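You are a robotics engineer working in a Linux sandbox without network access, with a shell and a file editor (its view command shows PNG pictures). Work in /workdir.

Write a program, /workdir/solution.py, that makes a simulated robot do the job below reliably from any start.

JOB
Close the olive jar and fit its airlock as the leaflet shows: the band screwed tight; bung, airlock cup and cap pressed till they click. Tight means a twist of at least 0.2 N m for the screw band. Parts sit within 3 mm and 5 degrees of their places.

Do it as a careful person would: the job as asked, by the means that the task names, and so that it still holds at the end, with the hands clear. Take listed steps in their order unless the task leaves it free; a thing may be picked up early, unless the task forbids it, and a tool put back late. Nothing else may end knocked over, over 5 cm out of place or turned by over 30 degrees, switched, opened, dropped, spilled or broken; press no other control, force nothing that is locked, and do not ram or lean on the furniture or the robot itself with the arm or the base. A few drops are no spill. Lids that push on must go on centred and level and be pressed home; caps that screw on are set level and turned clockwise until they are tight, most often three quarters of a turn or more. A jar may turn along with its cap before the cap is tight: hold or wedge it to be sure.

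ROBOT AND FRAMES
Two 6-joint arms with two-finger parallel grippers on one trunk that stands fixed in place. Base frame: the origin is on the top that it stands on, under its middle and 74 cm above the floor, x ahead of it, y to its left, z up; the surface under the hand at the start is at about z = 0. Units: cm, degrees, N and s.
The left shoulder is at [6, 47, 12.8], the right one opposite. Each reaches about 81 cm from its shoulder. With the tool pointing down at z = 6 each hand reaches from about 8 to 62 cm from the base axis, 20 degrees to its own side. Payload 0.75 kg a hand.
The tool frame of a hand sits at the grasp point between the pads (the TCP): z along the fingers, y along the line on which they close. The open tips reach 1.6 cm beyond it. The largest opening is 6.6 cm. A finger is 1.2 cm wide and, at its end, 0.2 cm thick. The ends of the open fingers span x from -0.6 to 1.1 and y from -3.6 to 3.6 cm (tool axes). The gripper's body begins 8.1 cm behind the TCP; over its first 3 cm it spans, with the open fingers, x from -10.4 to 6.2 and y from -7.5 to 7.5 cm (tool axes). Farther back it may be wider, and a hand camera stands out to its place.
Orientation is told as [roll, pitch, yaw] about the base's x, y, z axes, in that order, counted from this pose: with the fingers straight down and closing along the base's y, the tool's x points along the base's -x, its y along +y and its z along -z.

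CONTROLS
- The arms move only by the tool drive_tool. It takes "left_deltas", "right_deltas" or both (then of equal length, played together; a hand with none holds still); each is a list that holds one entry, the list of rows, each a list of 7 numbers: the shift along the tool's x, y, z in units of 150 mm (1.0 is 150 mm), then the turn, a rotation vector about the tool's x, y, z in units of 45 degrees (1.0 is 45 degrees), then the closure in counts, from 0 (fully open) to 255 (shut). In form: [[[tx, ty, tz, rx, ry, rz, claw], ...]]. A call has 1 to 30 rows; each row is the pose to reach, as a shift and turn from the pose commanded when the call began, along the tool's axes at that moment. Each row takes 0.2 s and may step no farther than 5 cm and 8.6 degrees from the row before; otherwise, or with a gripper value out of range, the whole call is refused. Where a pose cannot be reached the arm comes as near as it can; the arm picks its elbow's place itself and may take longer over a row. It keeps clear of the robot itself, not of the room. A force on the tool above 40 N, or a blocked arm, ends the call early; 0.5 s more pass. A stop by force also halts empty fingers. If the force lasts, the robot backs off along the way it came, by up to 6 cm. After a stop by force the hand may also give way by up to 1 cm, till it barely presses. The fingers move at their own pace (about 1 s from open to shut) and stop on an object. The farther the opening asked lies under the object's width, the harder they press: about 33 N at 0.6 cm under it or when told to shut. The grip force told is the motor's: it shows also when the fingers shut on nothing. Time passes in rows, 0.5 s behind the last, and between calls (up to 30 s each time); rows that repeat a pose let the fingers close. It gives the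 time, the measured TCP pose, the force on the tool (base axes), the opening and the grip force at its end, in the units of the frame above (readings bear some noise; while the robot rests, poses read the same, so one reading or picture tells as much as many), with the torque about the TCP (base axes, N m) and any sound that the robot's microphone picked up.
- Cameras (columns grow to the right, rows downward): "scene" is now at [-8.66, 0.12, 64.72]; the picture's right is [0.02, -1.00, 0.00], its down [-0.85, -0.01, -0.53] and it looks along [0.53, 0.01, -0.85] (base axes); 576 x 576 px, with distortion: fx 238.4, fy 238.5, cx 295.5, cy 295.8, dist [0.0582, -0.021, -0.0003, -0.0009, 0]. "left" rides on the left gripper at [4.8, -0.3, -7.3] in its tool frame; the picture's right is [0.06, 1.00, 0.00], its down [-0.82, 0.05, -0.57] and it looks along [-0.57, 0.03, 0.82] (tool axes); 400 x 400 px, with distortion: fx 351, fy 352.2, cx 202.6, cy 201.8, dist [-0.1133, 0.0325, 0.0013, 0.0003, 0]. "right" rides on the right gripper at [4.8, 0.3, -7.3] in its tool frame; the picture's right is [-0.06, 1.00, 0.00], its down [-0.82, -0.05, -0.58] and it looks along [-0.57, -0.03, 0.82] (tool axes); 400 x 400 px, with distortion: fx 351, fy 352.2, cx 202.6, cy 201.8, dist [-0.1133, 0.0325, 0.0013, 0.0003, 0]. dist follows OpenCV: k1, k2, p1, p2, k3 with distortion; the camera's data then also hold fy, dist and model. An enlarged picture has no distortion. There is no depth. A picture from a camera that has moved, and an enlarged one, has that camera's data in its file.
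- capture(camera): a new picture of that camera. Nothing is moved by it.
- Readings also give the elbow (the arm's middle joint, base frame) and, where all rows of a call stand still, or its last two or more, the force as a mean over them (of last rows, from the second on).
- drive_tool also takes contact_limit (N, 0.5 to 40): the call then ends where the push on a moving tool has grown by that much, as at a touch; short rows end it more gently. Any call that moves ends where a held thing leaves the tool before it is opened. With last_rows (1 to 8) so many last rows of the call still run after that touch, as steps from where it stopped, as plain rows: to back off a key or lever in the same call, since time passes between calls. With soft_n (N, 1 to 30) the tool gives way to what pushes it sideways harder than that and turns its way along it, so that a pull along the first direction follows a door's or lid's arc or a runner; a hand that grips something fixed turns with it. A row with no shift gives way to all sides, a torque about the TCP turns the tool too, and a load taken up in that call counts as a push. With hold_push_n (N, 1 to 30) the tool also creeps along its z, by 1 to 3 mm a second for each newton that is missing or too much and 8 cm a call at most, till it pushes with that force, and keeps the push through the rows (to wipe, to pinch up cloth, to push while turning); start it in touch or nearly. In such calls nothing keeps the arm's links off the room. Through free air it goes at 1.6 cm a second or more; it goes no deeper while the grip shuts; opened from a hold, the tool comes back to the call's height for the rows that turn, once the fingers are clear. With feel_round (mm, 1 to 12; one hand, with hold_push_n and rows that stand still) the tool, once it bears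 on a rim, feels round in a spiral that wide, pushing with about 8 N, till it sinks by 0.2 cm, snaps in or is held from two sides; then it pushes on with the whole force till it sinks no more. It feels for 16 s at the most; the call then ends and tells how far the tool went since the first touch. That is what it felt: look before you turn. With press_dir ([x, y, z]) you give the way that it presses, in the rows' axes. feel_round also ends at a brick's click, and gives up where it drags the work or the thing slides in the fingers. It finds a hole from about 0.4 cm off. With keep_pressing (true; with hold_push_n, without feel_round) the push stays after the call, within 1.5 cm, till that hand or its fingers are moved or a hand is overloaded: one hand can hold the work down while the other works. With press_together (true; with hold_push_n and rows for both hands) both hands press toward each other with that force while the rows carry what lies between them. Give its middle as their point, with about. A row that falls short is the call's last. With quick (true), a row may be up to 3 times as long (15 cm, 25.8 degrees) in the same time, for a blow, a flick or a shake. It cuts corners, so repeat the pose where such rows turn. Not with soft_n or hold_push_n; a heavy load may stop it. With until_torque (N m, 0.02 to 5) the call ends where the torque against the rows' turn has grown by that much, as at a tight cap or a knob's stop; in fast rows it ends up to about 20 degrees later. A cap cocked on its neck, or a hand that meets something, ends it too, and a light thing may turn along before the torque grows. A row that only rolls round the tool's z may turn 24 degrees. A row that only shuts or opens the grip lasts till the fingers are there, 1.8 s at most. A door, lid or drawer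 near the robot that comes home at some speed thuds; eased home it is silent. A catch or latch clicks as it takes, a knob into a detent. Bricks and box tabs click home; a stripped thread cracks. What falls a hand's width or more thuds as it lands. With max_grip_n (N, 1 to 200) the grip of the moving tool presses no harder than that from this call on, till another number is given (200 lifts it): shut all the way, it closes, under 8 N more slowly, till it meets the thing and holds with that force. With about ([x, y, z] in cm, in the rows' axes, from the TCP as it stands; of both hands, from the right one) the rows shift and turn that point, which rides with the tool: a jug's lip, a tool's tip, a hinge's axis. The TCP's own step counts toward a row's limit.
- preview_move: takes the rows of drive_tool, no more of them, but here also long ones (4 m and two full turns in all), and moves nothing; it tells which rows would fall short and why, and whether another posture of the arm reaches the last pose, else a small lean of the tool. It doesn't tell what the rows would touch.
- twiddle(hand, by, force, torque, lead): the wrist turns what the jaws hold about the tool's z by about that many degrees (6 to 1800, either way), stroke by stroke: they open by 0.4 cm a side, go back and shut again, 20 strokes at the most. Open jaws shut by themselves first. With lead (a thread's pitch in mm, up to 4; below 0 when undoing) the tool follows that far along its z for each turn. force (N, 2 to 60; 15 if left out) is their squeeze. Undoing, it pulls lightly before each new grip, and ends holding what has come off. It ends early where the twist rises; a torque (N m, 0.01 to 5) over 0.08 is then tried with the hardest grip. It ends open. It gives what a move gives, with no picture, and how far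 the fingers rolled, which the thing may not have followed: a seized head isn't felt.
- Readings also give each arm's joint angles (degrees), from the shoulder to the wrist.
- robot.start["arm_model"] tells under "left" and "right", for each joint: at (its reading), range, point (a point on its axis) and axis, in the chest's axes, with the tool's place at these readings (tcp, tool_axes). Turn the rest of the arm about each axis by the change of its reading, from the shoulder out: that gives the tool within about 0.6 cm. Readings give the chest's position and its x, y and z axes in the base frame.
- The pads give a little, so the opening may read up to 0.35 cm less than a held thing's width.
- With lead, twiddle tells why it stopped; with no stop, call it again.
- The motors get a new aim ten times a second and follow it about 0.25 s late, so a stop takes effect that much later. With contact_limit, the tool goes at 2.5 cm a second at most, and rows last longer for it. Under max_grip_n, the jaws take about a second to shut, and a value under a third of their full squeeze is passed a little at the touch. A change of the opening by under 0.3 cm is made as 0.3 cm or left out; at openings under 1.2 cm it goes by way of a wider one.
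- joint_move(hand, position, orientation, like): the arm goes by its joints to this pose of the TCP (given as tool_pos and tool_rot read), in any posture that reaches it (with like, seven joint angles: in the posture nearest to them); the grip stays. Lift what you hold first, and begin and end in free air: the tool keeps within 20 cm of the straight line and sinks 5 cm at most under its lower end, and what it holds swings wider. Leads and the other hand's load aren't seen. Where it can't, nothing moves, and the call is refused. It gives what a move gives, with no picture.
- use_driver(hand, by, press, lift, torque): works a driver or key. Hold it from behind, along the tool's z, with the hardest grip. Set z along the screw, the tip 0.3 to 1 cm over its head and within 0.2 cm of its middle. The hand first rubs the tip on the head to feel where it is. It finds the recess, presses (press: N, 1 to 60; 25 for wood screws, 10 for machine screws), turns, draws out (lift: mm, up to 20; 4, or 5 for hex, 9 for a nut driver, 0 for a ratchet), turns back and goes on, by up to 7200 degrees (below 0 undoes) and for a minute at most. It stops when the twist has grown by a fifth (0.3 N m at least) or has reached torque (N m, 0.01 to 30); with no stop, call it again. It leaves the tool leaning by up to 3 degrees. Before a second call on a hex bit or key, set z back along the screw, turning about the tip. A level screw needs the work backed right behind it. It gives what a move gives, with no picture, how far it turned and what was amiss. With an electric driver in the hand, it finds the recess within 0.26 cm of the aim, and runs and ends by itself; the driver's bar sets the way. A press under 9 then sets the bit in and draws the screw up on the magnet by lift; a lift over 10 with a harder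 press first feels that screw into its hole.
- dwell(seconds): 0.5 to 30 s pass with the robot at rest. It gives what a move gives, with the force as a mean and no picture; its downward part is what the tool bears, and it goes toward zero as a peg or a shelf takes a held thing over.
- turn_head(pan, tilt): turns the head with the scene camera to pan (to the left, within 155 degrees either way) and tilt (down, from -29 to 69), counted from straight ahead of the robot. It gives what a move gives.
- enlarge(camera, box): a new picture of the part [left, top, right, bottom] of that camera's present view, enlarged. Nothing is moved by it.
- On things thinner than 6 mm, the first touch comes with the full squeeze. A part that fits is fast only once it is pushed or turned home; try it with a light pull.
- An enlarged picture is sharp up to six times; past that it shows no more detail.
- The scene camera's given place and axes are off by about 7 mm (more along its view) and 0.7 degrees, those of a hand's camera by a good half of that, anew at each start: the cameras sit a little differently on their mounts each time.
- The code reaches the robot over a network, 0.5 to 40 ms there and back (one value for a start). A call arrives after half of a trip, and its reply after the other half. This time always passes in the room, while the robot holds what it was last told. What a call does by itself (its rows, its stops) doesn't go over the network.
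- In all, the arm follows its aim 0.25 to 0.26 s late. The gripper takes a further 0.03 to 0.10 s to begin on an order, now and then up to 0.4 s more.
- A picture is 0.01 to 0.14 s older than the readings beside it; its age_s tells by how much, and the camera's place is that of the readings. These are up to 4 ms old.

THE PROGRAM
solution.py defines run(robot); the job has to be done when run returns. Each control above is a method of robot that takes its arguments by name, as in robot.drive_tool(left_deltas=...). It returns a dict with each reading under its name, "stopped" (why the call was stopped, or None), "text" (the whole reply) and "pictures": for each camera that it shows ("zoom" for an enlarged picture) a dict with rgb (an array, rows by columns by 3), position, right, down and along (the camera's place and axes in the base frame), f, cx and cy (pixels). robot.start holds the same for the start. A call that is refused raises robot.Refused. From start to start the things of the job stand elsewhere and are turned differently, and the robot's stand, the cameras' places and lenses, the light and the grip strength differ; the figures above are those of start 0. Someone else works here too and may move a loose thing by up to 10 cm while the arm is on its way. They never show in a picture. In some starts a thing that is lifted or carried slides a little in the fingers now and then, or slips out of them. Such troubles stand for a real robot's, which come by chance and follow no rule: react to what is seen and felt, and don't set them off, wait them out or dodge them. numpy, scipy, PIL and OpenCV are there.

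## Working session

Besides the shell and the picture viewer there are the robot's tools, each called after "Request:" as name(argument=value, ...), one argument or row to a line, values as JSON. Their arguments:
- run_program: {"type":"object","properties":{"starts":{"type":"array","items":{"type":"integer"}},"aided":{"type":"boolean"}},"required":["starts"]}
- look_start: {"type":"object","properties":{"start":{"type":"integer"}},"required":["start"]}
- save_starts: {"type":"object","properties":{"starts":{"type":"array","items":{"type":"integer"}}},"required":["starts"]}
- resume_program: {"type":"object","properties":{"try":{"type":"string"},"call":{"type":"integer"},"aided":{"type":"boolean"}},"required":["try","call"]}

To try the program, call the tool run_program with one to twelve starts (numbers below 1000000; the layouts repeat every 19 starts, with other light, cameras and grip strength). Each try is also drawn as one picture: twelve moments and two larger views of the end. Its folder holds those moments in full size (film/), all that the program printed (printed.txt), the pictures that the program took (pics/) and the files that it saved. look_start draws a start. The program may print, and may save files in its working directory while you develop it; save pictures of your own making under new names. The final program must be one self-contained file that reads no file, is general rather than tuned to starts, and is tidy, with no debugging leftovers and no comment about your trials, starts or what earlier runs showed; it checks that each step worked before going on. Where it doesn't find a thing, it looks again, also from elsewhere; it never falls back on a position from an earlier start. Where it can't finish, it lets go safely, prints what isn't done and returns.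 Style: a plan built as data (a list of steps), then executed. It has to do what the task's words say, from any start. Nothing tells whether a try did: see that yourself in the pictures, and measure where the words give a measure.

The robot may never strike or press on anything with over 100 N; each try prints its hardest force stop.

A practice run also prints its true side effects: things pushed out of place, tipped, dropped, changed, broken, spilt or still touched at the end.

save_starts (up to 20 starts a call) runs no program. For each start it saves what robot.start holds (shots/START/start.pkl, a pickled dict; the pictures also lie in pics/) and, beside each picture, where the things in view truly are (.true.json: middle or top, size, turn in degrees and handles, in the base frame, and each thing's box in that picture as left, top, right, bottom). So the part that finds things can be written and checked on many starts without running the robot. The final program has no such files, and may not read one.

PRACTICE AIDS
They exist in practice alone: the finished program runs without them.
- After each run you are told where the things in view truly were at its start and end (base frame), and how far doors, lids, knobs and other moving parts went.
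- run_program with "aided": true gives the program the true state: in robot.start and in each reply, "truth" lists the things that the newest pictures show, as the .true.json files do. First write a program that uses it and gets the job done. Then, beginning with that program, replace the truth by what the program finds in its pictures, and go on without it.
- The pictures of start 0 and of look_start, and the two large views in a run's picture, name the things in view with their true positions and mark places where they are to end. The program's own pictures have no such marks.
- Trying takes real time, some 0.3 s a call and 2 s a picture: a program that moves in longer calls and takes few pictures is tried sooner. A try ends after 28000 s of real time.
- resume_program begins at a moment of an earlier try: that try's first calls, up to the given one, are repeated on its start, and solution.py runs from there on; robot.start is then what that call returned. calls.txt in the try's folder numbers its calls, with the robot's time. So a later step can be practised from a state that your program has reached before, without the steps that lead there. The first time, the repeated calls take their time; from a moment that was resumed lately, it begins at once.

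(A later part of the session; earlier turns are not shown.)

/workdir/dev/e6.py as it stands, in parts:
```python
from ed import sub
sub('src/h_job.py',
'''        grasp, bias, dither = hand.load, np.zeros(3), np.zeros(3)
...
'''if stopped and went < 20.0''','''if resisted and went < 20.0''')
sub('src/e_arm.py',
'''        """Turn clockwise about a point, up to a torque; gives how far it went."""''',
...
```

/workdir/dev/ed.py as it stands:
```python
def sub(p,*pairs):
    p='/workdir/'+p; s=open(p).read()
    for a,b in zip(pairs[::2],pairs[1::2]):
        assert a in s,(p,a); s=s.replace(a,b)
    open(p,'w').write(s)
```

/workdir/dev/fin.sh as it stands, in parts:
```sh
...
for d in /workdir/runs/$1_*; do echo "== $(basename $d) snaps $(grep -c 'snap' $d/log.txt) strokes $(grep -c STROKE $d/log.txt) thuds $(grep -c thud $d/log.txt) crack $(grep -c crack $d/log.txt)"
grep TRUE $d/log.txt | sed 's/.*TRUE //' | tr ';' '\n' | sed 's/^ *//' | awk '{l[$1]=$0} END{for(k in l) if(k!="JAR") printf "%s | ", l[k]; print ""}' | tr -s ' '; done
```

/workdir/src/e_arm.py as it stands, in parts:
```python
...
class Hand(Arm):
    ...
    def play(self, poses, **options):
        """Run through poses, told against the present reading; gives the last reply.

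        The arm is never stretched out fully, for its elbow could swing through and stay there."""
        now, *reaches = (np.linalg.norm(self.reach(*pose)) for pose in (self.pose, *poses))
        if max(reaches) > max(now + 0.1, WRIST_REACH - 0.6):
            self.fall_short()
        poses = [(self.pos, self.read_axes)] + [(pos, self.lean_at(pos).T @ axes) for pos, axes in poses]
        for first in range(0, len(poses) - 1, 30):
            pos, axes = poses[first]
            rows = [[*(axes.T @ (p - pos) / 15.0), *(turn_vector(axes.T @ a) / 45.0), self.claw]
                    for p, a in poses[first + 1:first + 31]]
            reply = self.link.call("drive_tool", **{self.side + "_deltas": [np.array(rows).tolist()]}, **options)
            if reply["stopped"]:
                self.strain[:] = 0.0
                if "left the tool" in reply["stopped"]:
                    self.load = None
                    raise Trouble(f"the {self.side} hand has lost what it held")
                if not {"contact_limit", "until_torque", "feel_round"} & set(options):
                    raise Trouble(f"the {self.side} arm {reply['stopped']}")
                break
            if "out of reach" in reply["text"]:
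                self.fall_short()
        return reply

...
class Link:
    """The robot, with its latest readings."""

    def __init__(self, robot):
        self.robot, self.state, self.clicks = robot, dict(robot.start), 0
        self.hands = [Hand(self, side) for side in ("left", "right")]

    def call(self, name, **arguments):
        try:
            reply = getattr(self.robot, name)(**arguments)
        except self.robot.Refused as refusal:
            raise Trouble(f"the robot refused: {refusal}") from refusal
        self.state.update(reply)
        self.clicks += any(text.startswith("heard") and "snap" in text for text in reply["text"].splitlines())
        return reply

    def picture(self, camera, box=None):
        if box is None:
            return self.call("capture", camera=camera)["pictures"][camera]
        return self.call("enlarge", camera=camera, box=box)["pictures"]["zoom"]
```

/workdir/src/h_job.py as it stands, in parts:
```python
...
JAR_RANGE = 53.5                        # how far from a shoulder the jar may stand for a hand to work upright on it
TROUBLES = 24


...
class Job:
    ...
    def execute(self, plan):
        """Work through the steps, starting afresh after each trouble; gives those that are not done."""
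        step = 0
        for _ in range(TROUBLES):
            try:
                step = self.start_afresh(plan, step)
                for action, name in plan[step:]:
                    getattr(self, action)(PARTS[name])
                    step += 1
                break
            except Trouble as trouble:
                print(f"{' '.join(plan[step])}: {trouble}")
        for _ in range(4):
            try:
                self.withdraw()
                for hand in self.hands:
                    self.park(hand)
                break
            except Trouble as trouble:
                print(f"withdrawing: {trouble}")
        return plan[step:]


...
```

```bash
cd /workdir && for s in 401 403; do echo "=== $s"; grep -E "FORCED|GAUGE.*held|TROUBLE|set_down|STOP|FEEL|JAR|thud|\] (put|take) " runs/078_start$s/log.txt | sed 's/TRUE.*JAR/JAR/' | cut -c1-150 | grep -v "torque grew"; done
```

```text
=== 401
[3 6]    JAR [28.8, -4.4, 8.3, -92.0, 0]
[8 6] put weight
[8 6] take right weight
[11 34]    JAR [32.7, -9.5, 8.3, -89.0, 0]
[29 62] TROUBLE the place of the weight is not to be seen
[32 65] set_down right weight
[35 74] STOP stopped in row 6 (right hand): the force on the tool changed by as much as was asked; the commanded pose now lies on the row's line, as f
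[42 80] put weight
[42 80] take right weight
[71 144] GAUGE weight held [-0.09  0.03  0.09] slant 0.6 sup 0.88 w 1.65
[76 150] put seal
[76 150] take left seal
[85 175] set_down left seal
[88 182] STOP stopped in row 8 (left hand): the force on the tool changed by as much as was asked; the commanded pose now lies on the row's line, as f
[90 185] take right seal
[122 248] GAUGE seal held [-0.04  0.08  0.37] slant 4.9 sup 0.98 w 0.63
[145 283] put lid
[145 283] take left lid
[154 305] set_down left lid
[158 318] STOP stopped in row 8 (left hand): the force on the tool changed by as much as was asked; the commanded pose now lies on the row's line, as 
[160 320] take right lid
[192 379] FORCED SLIDE
[194 380] GAUGE lid held [ 0.4  -0.41  0.56] slant 0.3 sup 0.79 w 2.42
[196 401] FEEL 2.0 went [-0.02  0.35 -0.02]
[197 401]    JAR [32.7, -9.5, 8.3, -88.0, 0]
[197 401] GAUGE lid held [ 0.41 -0.09  0.57] slant 0.4 sup 0.84 w 2.38
[198 403] TROUBLE the lid does not go into its place
[201 405] set_down right lid
[205 417] STOP stopped in row 7 (right hand): the force on the tool changed by as much as was asked; the commanded pose now lies on the row's line, as
[212 424] put lid
[212 424] take right lid
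[236 474] GAUGE lid held [-0.04  0.05 -0.15] slant 1.1 sup 0.92 w 2.42
[241 480] put band
[241 480] take left band
[250 511] set_down left band
[253 520] STOP stopped in row 8 (left hand): the force on the tool changed by as much as was asked; the commanded pose now lies on the row's line, as 
[255 522] take right band
[283 575] FORCED SLIDE
[285 576] GAUGE band held [0.76 0.2  0.72] slant 1.0 sup 0.49 w 5.71
[287 581] TROUBLE the band does not go into its place
[290 583] set_down right band
[293 596] STOP stopped in row 6 (right hand): the force on the tool changed by as much as was asked; the commanded pose now lies on the row's line, as
[300 602] put band
[300 602] take right band
[322 649] GAUGE band held [0.   0.08 0.75] slant 3.2 sup 1.00 w 5.71
[346 692]    JAR [32.7, -9.5, 8.3, -89.0, 0]
[357 715]    JAR [32.6, -9.7, 8.3, -90.0, 0]
[371 744]    JAR [32.6, -9.7, 8.3, -91.0, 0]
[396 796]    JAR [32.6, -9.8, 8.3, -91.0, 0]
[407 813]    JAR [32.6, -9.8, 8.3, -92.0, 0]
[414 823] put bung
[425 835] take right bung
[447 878] STOP stopped in row 8 (right hand): the held thing left the tool; the commanded pose is now the measured one
[447 878] TROUBLE the right hand has lost what it held
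[455 885] put bung
[460 904] take right bung
[483 948] GAUGE bung held [-0.1  -0.15  0.18] slant 0.7 sup 1.00 w 2.48
[500 978] put cup
[500 978] take right cup
[528 1032] GAUGE cup held [0.13 0.15 1.82] slant 4.0 sup 0.87 w 3.53
[540 1050] GAUGE cup held [0.11 0.13 1.81] slant 1.1 sup 0.95 w 3.53
[564 1090] TROUBLE the right arm does not reach its goal
[567 1092] set_down right cup
[571 1106] STOP stopped in row 8 (right hand): the force on the tool changed by as much as was asked; the commanded pose now lies on the row's line, a
[579 1118] put cup
[579 1118] take right cup
[602 1175] GAUGE cup held [-0.06 -0.09  0.23] slant 0.2 sup 0.94 w 3.46
[625 1212] put float
[625 1212] take right float
[651 1255] GAUGE float held [-0.03 -0.05  2.24] slant 1.0 sup 1.00 w 2.13
[658 1263] put cap
[658 1263] take right cap
[681 1302] GAUGE cap held [ 0.03 -0.    0.26] slant 5.4 sup 0.82 w 4.13
=== 403
[3 6]    JAR [24.5, 10.4, 8.3, 9.0, 0]
[8 6] put weight
[8 6] take left weight
[26 56] GAUGE weight held [-0.14 -0.    0.  ] slant 0.7 sup 0.91 w 1.65
[31 62] put seal
[31 62] take left seal
[65 120] GAUGE seal held [-0.08  0.06  0.47] slant 5.7 sup 0.92 w 0.73
[112 187] put lid
[112 187] take left lid
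[120 210] set_down left lid
[123 220] STOP stopped in row 8 (left hand): the force on the tool changed by as much as was asked; the commanded pose now lies on the row's line, as 
[125 223] take left lid
[153 266] FORCED SLIDE
[155 268] GAUGE lid held [-0.56 -0.31  0.5 ] slant 0.4 sup 0.83 w 2.44
[157 287] FEEL 2.0 went [-0.06 -0.03  0.04]
[158 287] GAUGE lid held [-0.49 -0.37  0.46] slant 0.6 sup 0.82 w 2.44
[169 302] GAUGE lid held [-0.12 -0.17  0.44] slant 0.1 sup 0.84 w 2.44
[171 320] STOP stopped in row 2 (left hand): it sank and bears again, or is held from two sides; the commanded pose is now the measured one
[171 320] FEEL 2.0 went [ 0.07  0.19 -0.59]
[172 320] GAUGE lid held [-0.05  0.01 -0.16] slant 0.6 sup 0.85 w 2.44
[176 325] put band
[176 325] take left band
[200 367] FORCED SLIDE
[202 368] GAUGE band held [-0.47 -0.22  1.61] slant 2.5 sup 0.99 w 5.71
[204 388] STOP stopped in row 2 (left hand): it sank and bears again, or is held from two sides; the commanded pose is now the measured one
[204 388] FEEL 3.0 went [ 0.95  0.26 -0.76]
[205 388] GAUGE band held [ 0.08 -0.03  1.22] slant 7.3 sup 0.93 w 5.71
[206 390] TROUBLE the band does not go into its place
[209 392] set_down left band
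[212 401] STOP stopped in row 6 (left hand): the force on the tool changed by as much as was asked; the commanded pose now lies on the row's line, as 
[219 407] put band
[219 407] take left band
[244 463] GAUGE band held [ 0.02 -0.03  1.48] slant 0.4 sup 0.98 w 5.69
[246 477] STOP stopped in row 2 (left hand): it sank and bears again, or is held from two sides; the commanded pose is now the measured one
[246 477] FEEL 3.0 went [-0.07 -0.12 -0.83]
[247 477] GAUGE band held [-0.04 -0.06  0.66] slant 0.2 sup 0.96 w 5.69
[284 545]    JAR [24.5, 10.4, 8.3, 8.0, 0]
[329 633]    JAR [24.4, 10.5, 8.3, 6.0, 0]
[336 642] put bung
[336 642] take left bung
[358 690] STOP stopped in row 8 (left hand): the held thing left the tool; the commanded pose is now the measured one
[358 690] TROUBLE the left hand has lost what it held
[366 696] put bung
[371 718] take left bung
[390 752] GAUGE bung held [ 0.05 -0.01  1.18] slant 0.8 sup 0.99 w 2.49
[392 770] STOP stopped in row 2 (left hand): it sank and bears again, or is held from two sides; the commanded pose is now the measured one
[392 770] FEEL 4.0 went [-0.05  0.18 -1.05]
[393 770] GAUGE bung held [0.02 0.12 0.1 ] slant 0.9 sup 0.99 w 2.49
[406 792] put cup
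[406 792] take right cup
[425 832] GAUGE cup held [-0.05 -0.04  0.18] slant 0.7 sup 0.82 w 3.49
[453 878] put float
[453 878] take right float
[462 897] set_down right float
[467 907] take left float
[495 956] GAUGE float held [0.   0.04 1.88] slant 1.3 sup 1.00 w 2.15
[502 964] put cap
[502 964] take right cap
[515 988] set_down right cap
[518 997] STOP stopped in row 8 (right hand): the force on the tool changed by as much as was asked; the commanded pose now lies on the row's line, as
[520 1000] take left cap
[546 1046] GAUGE cap held [-0.03  0.01  0.21] slant 0.9 sup 0.98 w 4.15
```

```bash
cd /workdir && awk '/^\[500 978\] put cup/,/^\[610 /' runs/078_start401/log.txt | cut -c1-210 | head -120
```

```text
[500 978] put cup
[500 978] take right cup
[503 987]    TRUE bung [ 0.  -0.1 18.4] tilt 0
[503 987]   fit#278 cup moved [-0.3   1.43 -0.2 ] turn [-0.02 -1.58 -1.53] at [23.75  5.76  1.7 ] sup 0.95 fill 0.98 
[503 987]   fit#279 cup moved [ 0. -0.  0.] turn [-0.   -0.02 -0.  ] at [23.75  5.76  1.7 ] sup 0.95 fill 0.98 
[503 987]   fit#280 cup moved [ 0. -0.  0.] turn [ 0.29  6.91 -0.01] at [23.75  5.76  1.7 ] sup 0.96 fill 0.98 
[503 987]   fit#281 cup moved [-0.  0. -0.] turn [-0.29 -6.94  0.  ] at [23.75  5.76  1.69] sup 0.95 fill 0.97 
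[503 987]   fit#282 cup moved [-1.85  0.08 -0.03] turn [-0.05 -1.3   0.18] at [14.88  6.12  1.59] sup 0.80 fill 0.92 
[503 987]   fit#283 cup moved [-1.85  0.08 -0.02] turn [-0.32 -8.16  0.18] at [14.88  6.12  1.6 ] sup 0.79 fill 0.92 
[503 987]   fit#284 cup moved [-1.84  0.12 -0.25] turn [ 0.11  0.61 -0.86] at [14.91  6.23  1.06] sup 0.64 fill 0.93 
[505 992]   fit#285 cup moved [ 0.    0.11 -0.05] turn [0.   0.07 0.19] at [23.63  5.88  1.52] sup 0.97 fill 0.98 
[507 994]   fit#286 cup moved [ 0.   -0.03  0.03] turn [ 0.    0.03 -0.01] at [23.64  5.85  1.55] sup 0.97 fill 0.97 
[509 996]   fit#287 cup moved [-0.02  0.03 -0.03] turn [-0.   -0.    0.03] at [23.62  5.88  1.52] sup 0.97 fill 0.98 
[513 1002]   fit#288 cup moved [ 0.02 -0.1   0.01] turn [-0.01 -0.17  0.18] at [23.67  5.25  3.95] sup 0.92 fill 0.99 
[513 1002] approach right cup
[516 1011]    TRUE cup [-1.2 -9.7 26.2] tilt 3
[516 1011]   fit#289 cup moved [-0.04  0.04  0.04] turn [ 0.04 -0.05 -0.  ] at [ 31.4  -19.1   23.63] sup 0.88 fill 1.00 
[516 1011]   fit#290 bung moved [ 0.03 -0.62  0.75] turn [ 1.15  2.36 -0.  ] at [32.   -9.13  1.14] sup 0.73 fill 0.69 rel [-1.52 -9.52  0.02]
[516 1011] align right cup
[519 1016]    TRUE cup [-0.6 -1.7 23.7] tilt 0
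[519 1016]   fit#291 cup moved [-0.01  0.   -0.04] turn [-0.09  0.08 -0.  ] at [ 31.92 -11.11  21.21] sup 0.91 fill 1.00 
[519 1016]   fit#292 bung moved [-0.43  0.18  0.02] turn [ 0.57  0.06 -0.  ] at [32.61 -9.28  1.01] sup 0.90 fill 0.81 rel [-0.7  -1.64  0.  ]
[526 1029]    TRUE lid [ 0.  -0.1 17.2] tilt 0; cup [ 0.1 -0.1 23.6] tilt 1
[526 1029]   fit#293 cup moved [ 0.01 -0.02 -0.  ] turn [-0.01  0.04  0.  ] at [32.63 -9.48 21.1 ] sup 0.92 fill 1.00 
[526 1029]   fit#294 bung moved [-0.06 -0.    0.01] turn [ 0. -0.  0.] at [32.57 -9.51  1.  ] sup 0.95 fill 0.92 rel [0.05 0.03 0.  ]
[527 1032] bear 2.10 0.0 went [ 0.16  0.24 -0.44] F [2.3, 0.7, 14.5]
[528 1032]    TRUE cup [ 0.3  0.3 23.2] tilt 4
[528 1032]   fit#295 cup moved [0.05 0.1  0.05] turn [-5.01  3.8   0.04] at [32.68 -9.35 20.74] sup 0.87 fill 0.99 rel [ 0.83  0.85 -0.05]
[528 1032]   fit#296 bung moved [-0.03  0.01  0.02] turn [ 0.05  0.06 -0.  ] at [32.53 -9.49  1.02] sup 0.98 fill 0.92 rel [0.13 0.15 0.  ]
[528 1032] GAUGE cup held [0.13 0.15 1.82] slant 4.0 sup 0.87 w 3.53
[530 1034] align right cup
[533 1038]    TRUE cup [-1.2 -1.7 23.5] tilt 1
[533 1038]   fit#297 cup moved [ 0.02 -0.01  0.02] turn [ 0.11 -0.07 -0.  ] at [ 31.42 -11.3   21.07] sup 0.93 fill 0.99 
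[533 1038]   fit#298 bung moved [ 0.1  -0.17  0.04] turn [ 0.16  0.02 -0.  ] at [32.66 -9.63  1.03] sup 0.91 fill 0.79 rel [-1.26 -1.61  0.  ]
[538 1047]   fit#299 cup moved [-0.   -0.01 -0.02] turn [ 0.04 -0.04 -0.  ] at [32.72 -9.69 21.14] sup 0.90 fill 1.00 
[538 1047]   fit#300 bung moved [-0.05  0.02 -0.04] turn [-0.01  0.01 -0.  ] at [32.62 -9.68  0.99] sup 0.97 fill 0.91 rel [ 0.1  -0.02  0.  ]
[539 1050] bear 2.15 0.0 went [ 0.09  0.02 -0.58] F [1.5, -3.8, 12.1]
[540 1050]    TRUE cup [ 0.2  0.1 23.2] tilt 1
[540 1050]   fit#301 cup moved [0.04 0.05 0.03] turn [-2.75  2.11  0.01] at [32.8  -9.71 20.61] sup 0.95 fill 1.00 rel [ 0.16  0.37 -0.01]
[540 1050]   fit#302 bung moved [ 0.06 -0.16 -0.09] turn [-0.23  0.16  0.  ] at [32.64 -9.91  0.9 ] sup 0.97 fill 0.90 rel [0.1  0.12 0.  ]
[540 1050] GAUGE cup held [0.11 0.13 1.81] slant 1.1 sup 0.95 w 3.53
[542 1053] align right cup
[545 1057]    TRUE cup [-1.3 -1.5 23.7] tilt 1
[545 1057]   fit#303 cup moved [-0.02 -0.01 -0.03] turn [ 0.11 -0.06  0.  ] at [ 31.46 -11.3   20.97] sup 0.93 fill 1.00 
[545 1057]   fit#304 bung moved [ 0.19 -0.32 -0.2 ] turn [-0.44  0.17  0.  ] at [ 32.76 -10.13   0.8 ] sup 0.97 fill 0.90 rel [-1.36 -1.32  0.  ]
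[552 1071]    TRUE cup [ 0.1 -0.2 23.7] tilt 1
[552 1071]   fit#305 cup moved [-0.05 -0.04 -0.01] turn [-0.81  0.61  0.  ] at [ 32.7  -10.12  21.  ] sup 0.89 fill 1.00 
[552 1071]   fit#306 bung moved [-0.12  0.08  0.05] turn [-0.01  0.    0.  ] at [32.71 -9.88  0.87] sup 0.97 fill 0.90 rel [-0.01 -0.24  0.  ]
[555 1076]    TRUE weight [-0.1 -0.1 14.4] tilt 0; cup [ 0.   0.1 23.9] tilt 2
[555 1076]   fit#307 cup moved [0.06 0.06 0.05] turn [ 0.96 -0.7   0.  ] at [32.76 -9.67 21.25] sup 0.93 fill 1.00 
[555 1076]   fit#308 bung moved [ 0.02 -0.05 -0.07] turn [-0.02  0.02  0.  ] at [32.73 -9.94  0.8 ] sup 0.95 fill 0.87 rel [0.02 0.26 0.  ]
[558 1080]    TRUE cup [ 0.  -0.1 23.6] tilt 0
[558 1080]   fit#309 cup moved [-0.06 -0.05 -0.02] turn [-0.87  0.67 -0.01] at [32.6  -9.91 21.03] sup 0.88 fill 1.00 
[558 1080]   fit#310 bung moved [-0.04  0.13  0.13] turn [ 0.02 -0.01  0.  ] at [32.7  -9.79  0.93] sup 0.97 fill 0.90 rel [-0.09 -0.12  0.  ]
[560 1083]    TRUE band [ 0.   0.  16.2] tilt 0 yaw 124.0; cup [ 0.   0.2 23.7] tilt 1
[560 1083]   fit#311 cup moved [0.05 0.03 0.02] turn [ 0.9  -0.61 -0.  ] at [32.72 -9.58 21.02] sup 0.95 fill 1.00 
[560 1083]   fit#312 bung moved [ 0.03 -0.12 -0.12] turn [-0.01  0.    0.  ] at [32.73 -9.92  0.81] sup 0.98 fill 0.90 rel [-0.01  0.34  0.  ]
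[564 1090]    TRUE bung [ 0.  -0.1 18.4] tilt 0; cup [-0.1 -0.1 23.5] tilt 0
[564 1090]   fit#313 cup moved [-0.01 -0.    0.01] turn [-0.1   0.03  0.  ] at [32.63 -9.83 20.94] sup 0.92 fill 1.00 
[564 1090]   fit#314 bung moved [-0.02  0.07  0.12] turn [ 0.01 -0.    0.  ] at [32.72 -9.84  0.92] sup 0.98 fill 0.91 rel [-0.09  0.02  0.  ]
[564 1090] TROUBLE the right arm does not reach its goal
[564 1090] start_afresh 8
[567 1092]    TRUE cup [ 0.2  0.  25.5] tilt 3
[567 1092]   fit#315 cup moved [ 0.01 -0.    0.02] turn [ 0.04 -0.04  0.  ] at [32.64 -9.71 23.11] sup 0.96 fill 1.00 
[567 1092] set_down right cup
[571 1106] STOP stopped in row 8 (right hand): the force on the tool changed by as much as was asked; the commanded pose now lies on the row's line, as far along as the tool got
[576 1118]    TRUE lid [ 0.  -0.1 17.2] tilt 0
[579 1118] SURVEY jar[ 32.05 -10.94]s0:0.80 cap[ 16.49 -10.81]s0:0.96 float[ 28.08 -17.5 ]s0:0.96 cup[30.44  7.3 ]s90:0.95 fix 156
[579 1118] put cup
[579 1118] take right cup
[582 1137]   fit#319 cup moved [0.04 1.26 0.19] turn [ 1.28 -2.   -2.09] at [33.5  10.33  2.13] sup 0.93 fill 0.96 
[582 1137]   fit#320 cup moved [ 0. -0.  0.] turn [ 0. -0. -0.] at [33.5  10.33  2.13] sup 0.93 fill 0.96 
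[582 1137]   fit#321 cup moved [ 0.01  0.01 -0.02] turn [-3.2   5.45  0.01] at [33.51 10.34  2.16] sup 0.95 fill 0.96 
[582 1137]   fit#322 cup moved [-0. -0. -0.] turn [ 3.54 -6.03 -0.  ] at [33.5  10.33  2.13] sup 0.93 fill 0.96 
[582 1137]   fit#323 cup moved [-1.57 -0.85 -0.38] turn [ 2.36 -4.03 -0.07] at [25.88  5.93  1.46] sup 0.78 fill 0.91 
[582 1137]   fit#324 cup moved [-1.53 -0.83 -0.44] turn [ 4.87 -8.21  0.26] at [25.93  5.94  1.54] sup 0.71 fill 0.91 
[582 1137]   fit#325 cup moved [-1.56 -0.85 -0.42] turn [-0.83  1.42 -0.05] at [25.9   5.94  1.38] sup 0.72 fill 0.91 
[584 1143]   fit#326 cup moved [-0.07  0.23 -0.  ] turn [-0.24  0.4   0.21] at [33.04 10.35  1.74] sup 0.98 fill 0.97 
[586 1145]   fit#327 cup moved [ 0.01 -0.04 -0.03] turn [-0.03  0.05 -0.01] at [33.07 10.32  1.74] sup 0.98 fill 0.97 
[590 1151]   fit#328 cup moved [-0.01  0.01  0.02] turn [ 0.39 -0.71 -0.63] at [32.94  9.77  3.75] sup 0.95 fill 0.98 
[590 1151] approach right cup
[593 1160]    TRUE cup [ -1.5 -10.6  26.6] tilt 4
[593 1160]   fit#329 cup moved [-0.04  0.06  0.01] turn [-0.04  0.17  0.01] at [ 31.05 -20.15  24.08] sup 0.88 fill 1.00 
[593 1160]   fit#330 bung moved [ 0.1   0.05 -0.19] turn [-0.55  2.22  0.  ] at [32.1  -9.98  0.75] sup 0.71 fill 0.69 rel [ -1.95 -10.4    0.02]
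[593 1160] align right cup
[596 1165]    TRUE cup [-0.5 -1.8 23.7] tilt 0
[596 1165]   fit#331 cup moved [ 0.02  0.02 -0.02] turn [-0.18  0.14  0.  ] at [ 32.01 -11.21  21.2 ] sup 0.91 fill 1.00 
[596 1165]   fit#332 bung moved [-0.54  0.28  0.11] turn [ 0.62  0.04 -0.  ] at [32.56 -9.24  1.04] sup 0.91 fill 0.80 rel [-0.57 -1.75  0.  ]
[600 1172]    TRUE cup [ 0.1 -0.1 23.7] tilt 1
[600 1172]   fit#333 cup moved [-0.   -0.01  0.01] turn [0.07 0.02 0.  ] at [32.57 -9.49 21.21] sup 0.89 fill 1.00 
[600 1172]   fit#334 bung moved [-0.07  0.02  0.  ] turn [0.   0.01 0.  ] at [32.51 -9.47  1.02] sup 0.97 fill 0.92 rel [ 0.05 -0.02  0.  ]
[601 1175] bear 2.19 0.0 went [-0.12 -0.07 -2.05] F [0.9, 0.3, 5.6]
[602 1175]    TRUE cup [-0.1 -0.2 21.6] tilt 1
[602 1175]   fit#335 cup moved [ 0.   -0.   -0.01] turn [0.02 0.07 0.  ] at [32.45 -9.57 19.15] sup 0.94 fill 1.00 rel [-0.01  0.1  -0.  ]
[602 1175]   fit#336 bung moved [ 0.03 -0.03  0.02] turn [-0.08  0.04  0.  ] at [32.53 -9.53  1.03] sup 0.55 fill 0.67 rel [-0.09 -0.06  0.  ]
[602 1175] GAUGE cup held [-0.06 -0.09  0.23] slant 0.2 sup 0.94 w 3.46
[605 1179] in_place cup
[605 1179] come_over cup
[607 1183]    TRUE cup [ 0.  -0.1 21.5] tilt 0
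[607 1183]   fit#337 bung+cup moved [ 0.5   0.21 -0.55] turn [-0.01 -0.01  0.  ] at [33.02 -9.27  0.47] sup 0.61 fill 0.93 
[610 1187]    TRUE weight [-0.1 -0.1 14.4] tilt 0
```

```bash
cd /workdir && cat > /tmp/e.py <<'E'
from ed import sub
sub('src/e_arm.py','''                if not {"contact_limit", "until_torque", "feel_round"} & set(options):
''','''                if not {"contact_limit", "until_torque", "feel_round"} & set(options):
                    self.link.knocks += 1
''','''        self.robot, self.state, self.clicks = robot, dict(robot.start), 0
''','''        self.robot, self.state, self.clicks, self.knocks = robot, dict(robot.start), 0, 0
''','''    """The robot, with its latest readings."""''','''    """The robot, with its latest readings, the clicks it has heard and the knocks that have stopped it."""''')
sub('src/h_job.py','''TROUBLES = 24
''','''TROUBLES, KNOCKS = 24, 6                # after so many of either the job is given up
''','''                print(f"{' '.join(plan[step])}: {trouble}")
''','''                print(f"{' '.join(plan[step])}: {trouble}")
                if self.link.knocks >= KNOCKS:
                    break
''')
E
PYTHONPATH=dev python3 /tmp/e.py; awk 'length>120' src/*.py; dev/mk.sh full.py
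```

```text
(no output)
```

Request:
run_program(
  starts=[412,413,414,415,416,417,418,419,420,421,422,423],
  aided=true,
)

```text
start 412: the program ran to its end; ended at 923 s after 467 calls; force stops 0; side effects: none; picture: runs/079_start412/film.png
truly, at the start (base frame, cm): olive jar middle [41.7, 5.1, 8.3], turned 17.0 degrees; stoneware weight middle [19.9, -7.4, 1.3], turned 83.0 degrees; rubber seal middle [41.8, 19.4, 0.4], turned -33.0 degrees; lid with a hole middle [26.1, 1.3, 1.1], turned 16.0 degrees; airlock float middle [35.9, -22.2, 1.7], turned -161.0 degrees; screw band middle [31.1, 40.0, 0.9], turned -33.0 degrees; rubber bung middle [54.0, -20.7, 1.3], turned -98.0 degrees; airlock cup middle [26.4, 15.6, 1.8], turned 99.0 degrees; airlock cap middle [16.1, -23.5, 0.6], turned -17.0 degrees; airlock holder middle [35.5, -11.0, 1.1], turned -90.0 degrees; leaflet middle [61.6, 30.4, 13.3], turned -92.0 degrees
truly, at the end (base frame, cm): olive jar middle [40.6, 6.1, 8.3], turned 15.0 degrees; stoneware weight middle [40.6, 6.1, 14.4], turned 108.0 degrees; lid with a hole middle [40.6, 6.1, 17.2], turned 15.0 degrees; screw band middle [40.6, 6.1, 16.2], turned -87.0 degrees; rubber bung middle [40.6, 6.1, 18.4], turned -25.0 degrees; airlock cup middle [40.6, 6.1, 21.4], turned 141.0 degrees; airlock cap middle [40.6, 6.1, 24.6], turned 24.0 degrees; leaflet middle [61.6, 30.4, 13.3], turned -92.0 degrees
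screw band: the left arm does not reach its goal
done

start 413: the program ran to its end; ended at 894 s after 487 calls; force stops 0; side effects: none; picture: runs/079_start413/film.png
truly, at the start (base frame, cm): olive jar middle [21.8, 5.1, 8.3], turned -43.0 degrees; stoneware weight middle [43.1, 28.3, 1.3], turned -103.0 degrees; rubber seal middle [4.0, 32.7, 0.4], turned 42.0 degrees; lid with a hole middle [8.6, 10.5, 1.1], turned 178.0 degrees; airlock float middle [27.6, -23.7, 1.7], turned 172.0 degrees; screw band middle [43.7, 12.1, 0.9], turned 83.0 degrees; rubber bung middle [35.5, 0.1, 1.3], turned -24.0 degrees; airlock cup middle [48.6, -7.0, 1.8], turned 79.0 degrees; airlock cap middle [14.0, -16.6, 0.6], turned 103.0 degrees; airlock holder middle [30.5, -11.0, 1.1], turned -90.0 degrees; leaflet middle [60.6, 23.8, 13.3], turned -87.0 degrees
truly, at the end (base frame, cm): olive jar middle [21.8, 5.1, 8.3], turned -43.0 degrees; stoneware weight middle [21.7, 5.3, 14.4], turned -117.0 degrees; lid with a hole middle [21.7, 5.1, 17.2], turned -174.0 degrees; screw band middle [21.8, 5.1, 16.2], turned -87.0 degrees; rubber bung middle [21.7, 5.1, 18.4], turned 47.0 degrees; airlock cup middle [21.7, 5.1, 21.4], turned -90.0 degrees; airlock cap middle [21.7, 5.1, 24.6], turned 124.0 degrees; leaflet middle [60.6, 23.8, 13.3], turned -87.0 degrees
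put band: the band does not lie in its place
done

start 414: the program ran to its end; ended at 800 s after 435 calls; force stops 0; side effects: none; picture: runs/079_start414/film.png
truly, at the start (base frame, cm): olive jar middle [30.4, -3.0, 8.3], turned -150.0 degrees; stoneware weight middle [17.9, 6.8, 1.3], turned 53.0 degrees; rubber seal middle [31.3, 9.8, 0.4], turned -83.0 degrees; lid with a hole middle [48.5, -15.6, 1.1], turned 140.0 degrees; airlock float middle [19.7, -14.2, 1.7], turned -104.0 degrees; screw band middle [15.2, 19.0, 0.9], turned 57.0 degrees; rubber bung middle [42.8, 6.6, 1.3], turned 146.0 degrees; airlock cup middle [28.8, -42.5, 1.8], turned -51.0 degrees; airlock cap middle [12.4, -11.8, 0.6], turned 42.0 degrees; airlock holder middle [35.5, -21.0, 1.1], turned -90.0 degrees; leaflet middle [67.1, 17.5, 13.3], turned -83.0 degrees
truly, at the end (base frame, cm): olive jar middle [30.4, -3.1, 8.3], turned -152.0 degrees; stoneware weight middle [30.3, -3.1, 14.4], turned 95.0 degrees; lid with a hole middle [30.3, -3.1, 17.2], turned 161.0 degrees; screw band middle [30.4, -3.1, 16.2], turned 78.0 degrees; rubber bung middle [30.3, -3.1, 18.4], turned 163.0 degrees; airlock cup middle [30.3, -3.1, 21.4], turned -105.0 degrees; airlock cap middle [30.3, -3.1, 24.6], turned 14.0 degrees; airlock holder middle [35.5, -21.0, 1.1], turned -90.0 degrees
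done

start 415: the program ran to its end; ended at 881 s after 478 calls; force stops 0; side effects: none; picture: runs/079_start415/film.png
truly, at the start (base frame, cm): olive jar middle [25.4, 5.1, 8.3], turned -68.0 degrees; stoneware weight middle [9.1, -7.2, 1.3], turned 123.0 degrees; rubber seal middle [21.9, 27.1, 0.4], turned -94.0 degrees; lid with a hole middle [39.3, 4.2, 1.1], turned 176.0 degrees; airlock float middle [26.3, -7.4, 1.7], turned -73.0 degrees; screw band middle [32.9, 35.1, 0.9], turned -68.0 degrees; rubber bung middle [9.8, 4.2, 1.3], turned 146.0 degrees; airlock cup middle [18.8, -18.3, 1.8], turned 115.0 degrees; airlock cap middle [28.9, -39.8, 0.6], turned -92.0 degrees; airlock holder middle [30.5, -16.0, 1.1], turned -90.0 degrees; leaflet middle [58.8, 28.1, 13.3], turned -81.0 degrees
truly, at the end (base frame, cm): olive jar middle [25.4, 5.2, 8.3], turned -69.0 degrees; stoneware weight middle [25.3, 5.2, 14.4], turned -141.0 degrees; rubber seal middle [25.4, 5.2, 16.3], turned -107.0 degrees; lid with a hole middle [25.3, 5.2, 17.2], turned -123.0 degrees; airlock float middle [25.5, 5.3, 22.1], turned -68.0 degrees; screw band middle [25.4, 5.2, 16.2], turned 63.0 degrees; rubber bung middle [25.3, 5.2, 18.4], turned 180.0 degrees; airlock cup middle [25.3, 5.2, 21.4], turned -120.0 degrees; airlock cap middle [25.3, 5.2, 24.6], turned 114.0 degrees; leaflet middle [58.8, 28.1, 13.3], turned -81.0 degrees; airlock holder middle [30.5, -16.0, 1.1], turned -90.0 degrees
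done

start 416: the program ran to its end; ended at 741 s after 396 calls; force stops 0; side effects: none; picture: runs/079_start416/film.png
truly, at the start (base frame, cm): olive jar middle [20.8, 10.0, 8.3], turned -83.0 degrees; stoneware weight middle [0.7, 9.9, 1.3], turned -145.0 degrees; rubber seal middle [20.4, 34.2, 0.4], turned 13.0 degrees; lid with a hole middle [44.3, 16.5, 1.1], turned -162.0 degrees; airlock float middle [27.8, -16.1, 1.7], turned 170.0 degrees; screw band middle [34.2, 12.5, 0.9], turned 12.0 degrees; rubber bung middle [42.8, 4.8, 1.3], turned 128.0 degrees; airlock cup middle [14.9, -13.7, 1.8], turned -88.0 degrees; airlock cap middle [34.5, 2.7, 0.6], turned -92.0 degrees; airlock holder middle [30.5, -6.0, 1.1], turned -90.0 degrees; leaflet middle [41.0, 52.0, 13.3], turned -104.0 degrees
truly, at the end (base frame, cm): olive jar middle [20.7, 10.0, 8.3], turned -84.0 degrees; rubber seal middle [20.8, 10.0, 16.3], turned -139.0 degrees; lid with a hole middle [20.7, 10.1, 17.2], turned 75.0 degrees; screw band middle [20.7, 10.0, 16.2], turned 139.0 degrees; rubber bung middle [20.7, 10.1, 18.4], turned 91.0 degrees; airlock cup middle [20.7, 10.1, 21.4], turned -105.0 degrees; airlock cap middle [20.7, 10.1, 24.6], turned -20.0 degrees; leaflet middle [41.0, 52.0, 13.3], turned -104.0 degrees
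done

start 417: the program ran to its end; ended at 980 s after 534 calls; force stops 0; side effects: none; picture: runs/079_start417/film.png
truly, at the start (base frame, cm): olive jar middle [23.5, 8.9, 8.3], turned -70.0 degrees; stoneware weight middle [35.7, 3.2, 1.3], turned 142.0 degrees; rubber seal middle [24.8, 24.4, 0.4], turned 44.0 degrees; lid with a hole middle [20.5, 43.9, 1.1], turned 96.0 degrees; airlock float middle [50.3, -15.1, 1.7], turned 168.0 degrees; screw band middle [33.1, 35.6, 0.9], turned 3.0 degrees; rubber bung middle [14.9, -22.6, 1.3], turned 126.0 degrees; airlock cup middle [35.6, 19.1, 1.8], turned 167.0 degrees; airlock cap middle [43.4, -16.1, 0.6], turned 16.0 degrees; airlock holder middle [30.5, -6.0, 1.1], turned -90.0 degrees
truly, at the end (base frame, cm): olive jar middle [23.5, 9.0, 8.3], turned -69.0 degrees; stoneware weight middle [23.5, 9.0, 14.4], turned -123.0 degrees; rubber seal middle [23.4, 9.0, 16.3], turned 33.0 degrees; lid with a hole middle [23.4, 9.1, 17.2], turned 103.0 degrees; screw band middle [23.5, 9.0, 16.2], turned 131.0 degrees; rubber bung middle [23.4, 9.1, 18.4], turned -3.0 degrees; airlock cup middle [23.4, 9.1, 21.4], turned 111.0 degrees; airlock cap middle [23.4, 9.1, 24.6], turned 68.0 degrees; leaflet middle [55.3, 41.2, 13.3], turned -81.0 degrees
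put lid: the left arm does not reach its goal
done

start 418: the program ran to its end; ended at 1070 s after 530 calls; force stops 0; side effects: none; picture: runs/079_start418/film.png
truly, at the start (base frame, cm): olive jar middle [35.8, -1.9, 8.3], turned -153.0 degrees; stoneware weight middle [14.0, -5.2, 1.3], turned -83.0 degrees; rubber seal middle [15.7, 34.1, 0.4], turned 129.0 degrees; lid with a hole middle [28.9, 13.7, 1.1], turned -144.0 degrees; airlock float middle [21.8, 1.8, 1.7], turned -37.0 degrees; screw band middle [36.6, 23.0, 0.9], turned -67.0 degrees; rubber bung middle [25.8, -24.7, 1.3], turned -91.0 degrees; airlock cup middle [19.2, -13.6, 1.8], turned -100.0 degrees; airlock cap middle [26.1, -31.2, 0.6], turned 84.0 degrees; airlock holder middle [30.5, -16.0, 1.1], turned -90.0 degrees; leaflet middle [55.2, 33.4, 13.3], turned -97.0 degrees
truly, at the end (base frame, cm): olive jar middle [32.2, -1.0, 8.3], turned -164.0 degrees; stoneware weight middle [32.0, -0.8, 14.4], turned -70.0 degrees; lid with a hole middle [32.1, -0.9, 17.2], turned -169.0 degrees; screw band middle [32.2, -1.0, 16.2], turned -59.0 degrees; rubber bung middle [32.1, -0.9, 18.4], turned -91.0 degrees; airlock cup middle [32.1, -0.9, 21.4], turned -119.0 degrees; airlock cap middle [32.1, -0.9, 24.6], turned 105.0 degrees; leaflet middle [55.2, 33.4, 13.3], turned -97.0 degrees; airlock holder middle [30.5, -16.0, 1.1], turned -90.0 degrees
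done

start 419: the program ran to its end; ended at 1218 s after 604 calls; force stops 0; side effects: none; picture: runs/079_start419/film.png
truly, at the start (base frame, cm): olive jar middle [28.0, 5.3, 8.3], turned -153.0 degrees; stoneware weight middle [41.1, 17.2, 1.3], turned -14.0 degrees; rubber seal middle [14.6, 14.7, 0.4], turned 10.0 degrees; lid with a hole middle [20.1, 35.6, 1.1], turned -76.0 degrees; airlock float middle [31.3, -20.0, 1.7], turned 24.0 degrees; screw band middle [35.9, 27.4, 0.9], turned -48.0 degrees; rubber bung middle [16.6, -4.5, 1.3], turned 22.0 degrees; airlock cup middle [42.1, -32.5, 1.8], turned -156.0 degrees; airlock cap middle [40.7, 1.5, 0.6], turned 9.0 degrees; airlock holder middle [35.5, -11.0, 1.1], turned -90.0 degrees; leaflet middle [56.6, 26.9, 13.3], turned -90.0 degrees
truly, at the end (base frame, cm): olive jar middle [27.2, 6.5, 8.3], turned -170.0 degrees; stoneware weight middle [27.1, 6.5, 14.4], turned 84.0 degrees; lid with a hole middle [27.2, 6.5, 17.2], turned 11.0 degrees; screw band middle [27.2, 6.5, 16.2], turned 79.0 degrees; rubber bung middle [27.2, 6.5, 18.4], turned -74.0 degrees; airlock cup middle [27.2, 6.5, 21.4], turned -116.0 degrees; airlock cap middle [27.2, 6.5, 24.6], turned 97.0 degrees; leaflet middle [56.6, 26.9, 13.3], turned -90.0 degrees
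put band: the band does not lie in its place
put cup: the right arm does not reach its goal
put cap: the cap does not go into its place
done

start 420: the program ran to its end; ended at 874 s after 462 calls; force stops 0; side effects: none; picture: runs/079_start420/film.png
truly, at the start (base frame, cm): olive jar middle [28.8, -4.4, 8.3], turned -92.0 degrees; stoneware weight middle [10.5, 6.9, 1.3], turned 84.0 degrees; rubber seal middle [19.1, 23.4, 0.4], turned -59.0 degrees; lid with a hole middle [43.6, 2.6, 1.1], turned 43.0 degrees; airlock float middle [29.1, -16.4, 1.7], turned -14.0 degrees; screw band middle [32.6, 16.7, 0.9], turned 0.0 degrees; rubber bung middle [46.8, -14.0, 1.3], turned 47.0 degrees; airlock cup middle [21.3, 5.3, 1.8], turned -85.0 degrees; airlock cap middle [17.5, -9.9, 0.6], turned 17.0 degrees; airlock holder middle [35.5, -21.0, 1.1], turned -90.0 degrees; leaflet middle [61.9, 25.5, 13.3], turned -89.0 degrees
truly, at the end (base frame, cm): olive jar middle [28.8, -5.3, 8.3], turned -103.0 degrees; stoneware weight middle [28.7, -5.3, 14.4], turned -42.0 degrees; lid with a hole middle [28.7, -5.3, 17.2], turned 61.0 degrees; screw band middle [28.8, -5.3, 16.2], turned -21.0 degrees; rubber bung middle [28.7, -5.3, 18.4], turned 89.0 degrees; airlock cup middle [28.7, -5.3, 21.4], turned -20.0 degrees; airlock cap middle [28.7, -5.3, 24.6], turned 5.0 degrees; airlock holder middle [35.5, -21.0, 1.1], turned -90.0 degrees; leaflet middle [61.9, 25.5, 13.3], turned -89.0 degrees
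put seal: the seal is not where it was expected
done

start 421: the program ran to its end; ended at 1119 s after 593 calls; force stops 1, the hardest at 40 N; side effects: none; picture: runs/079_start421/film.png
truly, at the start (base frame, cm): olive jar middle [30.0, 2.2, 8.3], turned 95.0 degrees; stoneware weight middle [27.4, 18.5, 1.3], turned -40.0 degrees; rubber seal middle [18.6, 24.5, 0.4], turned 110.0 degrees; lid with a hole middle [10.9, 8.9, 1.1], turned 177.0 degrees; airlock float middle [17.8, 3.7, 1.7], turned -43.0 degrees; screw band middle [22.5, 35.8, 0.9], turned -10.0 degrees; rubber bung middle [23.0, -27.5, 1.3], turned 99.0 degrees; airlock cup middle [7.6, -15.1, 1.8], turned 94.0 degrees; airlock cap middle [23.4, -20.8, 0.6], turned -115.0 degrees; airlock holder middle [20.5, -11.0, 1.1], turned -90.0 degrees; leaflet middle [47.2, 36.7, 13.3], turned -103.0 degrees
truly, at the end (base frame, cm): olive jar middle [29.9, 2.3, 8.3], turned 94.0 degrees; stoneware weight middle [29.9, 2.1, 14.4], turned -50.0 degrees; lid with a hole middle [29.9, 2.2, 17.2], turned -164.0 degrees; screw band middle [29.9, 2.3, 16.2], turned 127.0 degrees; rubber bung middle [29.9, 2.2, 18.4], turned -95.0 degrees; airlock cup middle [29.9, 2.2, 21.4], turned -96.0 degrees; airlock cap middle [29.9, 2.2, 24.6], turned -93.0 degrees; leaflet middle [47.2, 36.7, 13.3], turned -103.0 degrees
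put seal: the left arm stopped in row 1 (left hand): the force on the tool passed its limit at 40 N (the readings are from after the stop); the commanded pose is now the measured one
put bung: the bung is not where it was expected
put cap: the right arm does not reach its goal
done

start 422: the program ran to its end; ended at 956 s after 510 calls; force stops 0; side effects: none; picture: runs/079_start422/film.png
truly, at the start (base frame, cm): olive jar middle [24.5, 10.4, 8.3], turned 9.0 degrees; stoneware weight middle [24.0, 27.7, 1.3], turned 175.0 degrees; rubber seal middle [9.1, 25.2, 0.4], turned -80.0 degrees; lid with a hole middle [38.2, 8.9, 1.1], turned 15.0 degrees; airlock float middle [13.2, -20.2, 1.7], turned -71.0 degrees; screw band middle [28.1, 36.6, 0.9], turned 87.0 degrees; rubber bung middle [15.6, -10.1, 1.3], turned 3.0 degrees; airlock cup middle [35.4, -18.6, 1.8], turned -22.0 degrees; airlock cap middle [23.3, -32.5, 0.6], turned 102.0 degrees; airlock holder middle [30.5, -6.0, 1.1], turned -90.0 degrees; leaflet middle [56.2, 28.3, 13.3], turned -91.0 degrees
truly, at the end (base frame, cm): olive jar middle [24.4, 10.5, 8.3], turned 6.0 degrees; stoneware weight middle [24.2, 10.6, 14.4], turned 143.0 degrees; lid with a hole middle [24.3, 10.5, 17.2], turned 159.0 degrees; screw band middle [24.4, 10.5, 16.2], turned -137.0 degrees; rubber bung middle [24.3, 10.5, 18.4], turned 7.0 degrees; airlock cup middle [24.3, 10.5, 21.4], turned -97.0 degrees; airlock cap middle [24.3, 10.5, 24.6], turned 177.0 degrees; leaflet middle [56.2, 28.3, 13.3], turned -91.0 degrees
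done

start 423: the program ran to its end; ended at 736 s after 386 calls; force stops 0; side effects: none; picture: runs/079_start423/film.png
truly, at the start (base frame, cm): olive jar middle [16.9, 6.6, 8.3], turned -31.0 degrees; stoneware weight middle [40.6, 13.2, 1.3], turned 30.0 degrees; rubber seal middle [20.3, 27.2, 0.4], turned 82.0 degrees; lid with a hole middle [43.3, -3.9, 1.1], turned -56.0 degrees; airlock float middle [22.7, -12.2, 1.7], turned -126.0 degrees; screw band middle [39.2, 32.7, 0.9], turned 96.0 degrees; rubber bung middle [25.5, -5.7, 1.3], turned 70.0 degrees; airlock cup middle [3.8, -15.4, 1.8], turned 140.0 degrees; airlock cap middle [43.4, -22.5, 0.6], turned 39.0 degrees; airlock holder middle [30.5, -16.0, 1.1], turned -90.0 degrees; leaflet middle [61.4, 16.5, 13.3], turned -82.0 degrees
truly, at the end (base frame, cm): olive jar middle [16.9, 6.7, 8.3], turned -32.0 degrees; stoneware weight middle [16.9, 6.7, 14.4], turned -2.0 degrees; lid with a hole middle [17.0, 6.6, 17.2], turned -88.0 degrees; screw band middle [16.9, 6.7, 16.2], turned -126.0 degrees; airlock cup middle [17.0, 6.6, 21.4], turned 97.0 degrees; airlock cap middle [17.0, 6.6, 24.6], turned 96.0 degrees; airlock holder middle [30.5, -16.0, 1.1], turned -90.0 degrees
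put lid: the lid is not where it was expected
put cup: there is no free way for the left arm
done
```

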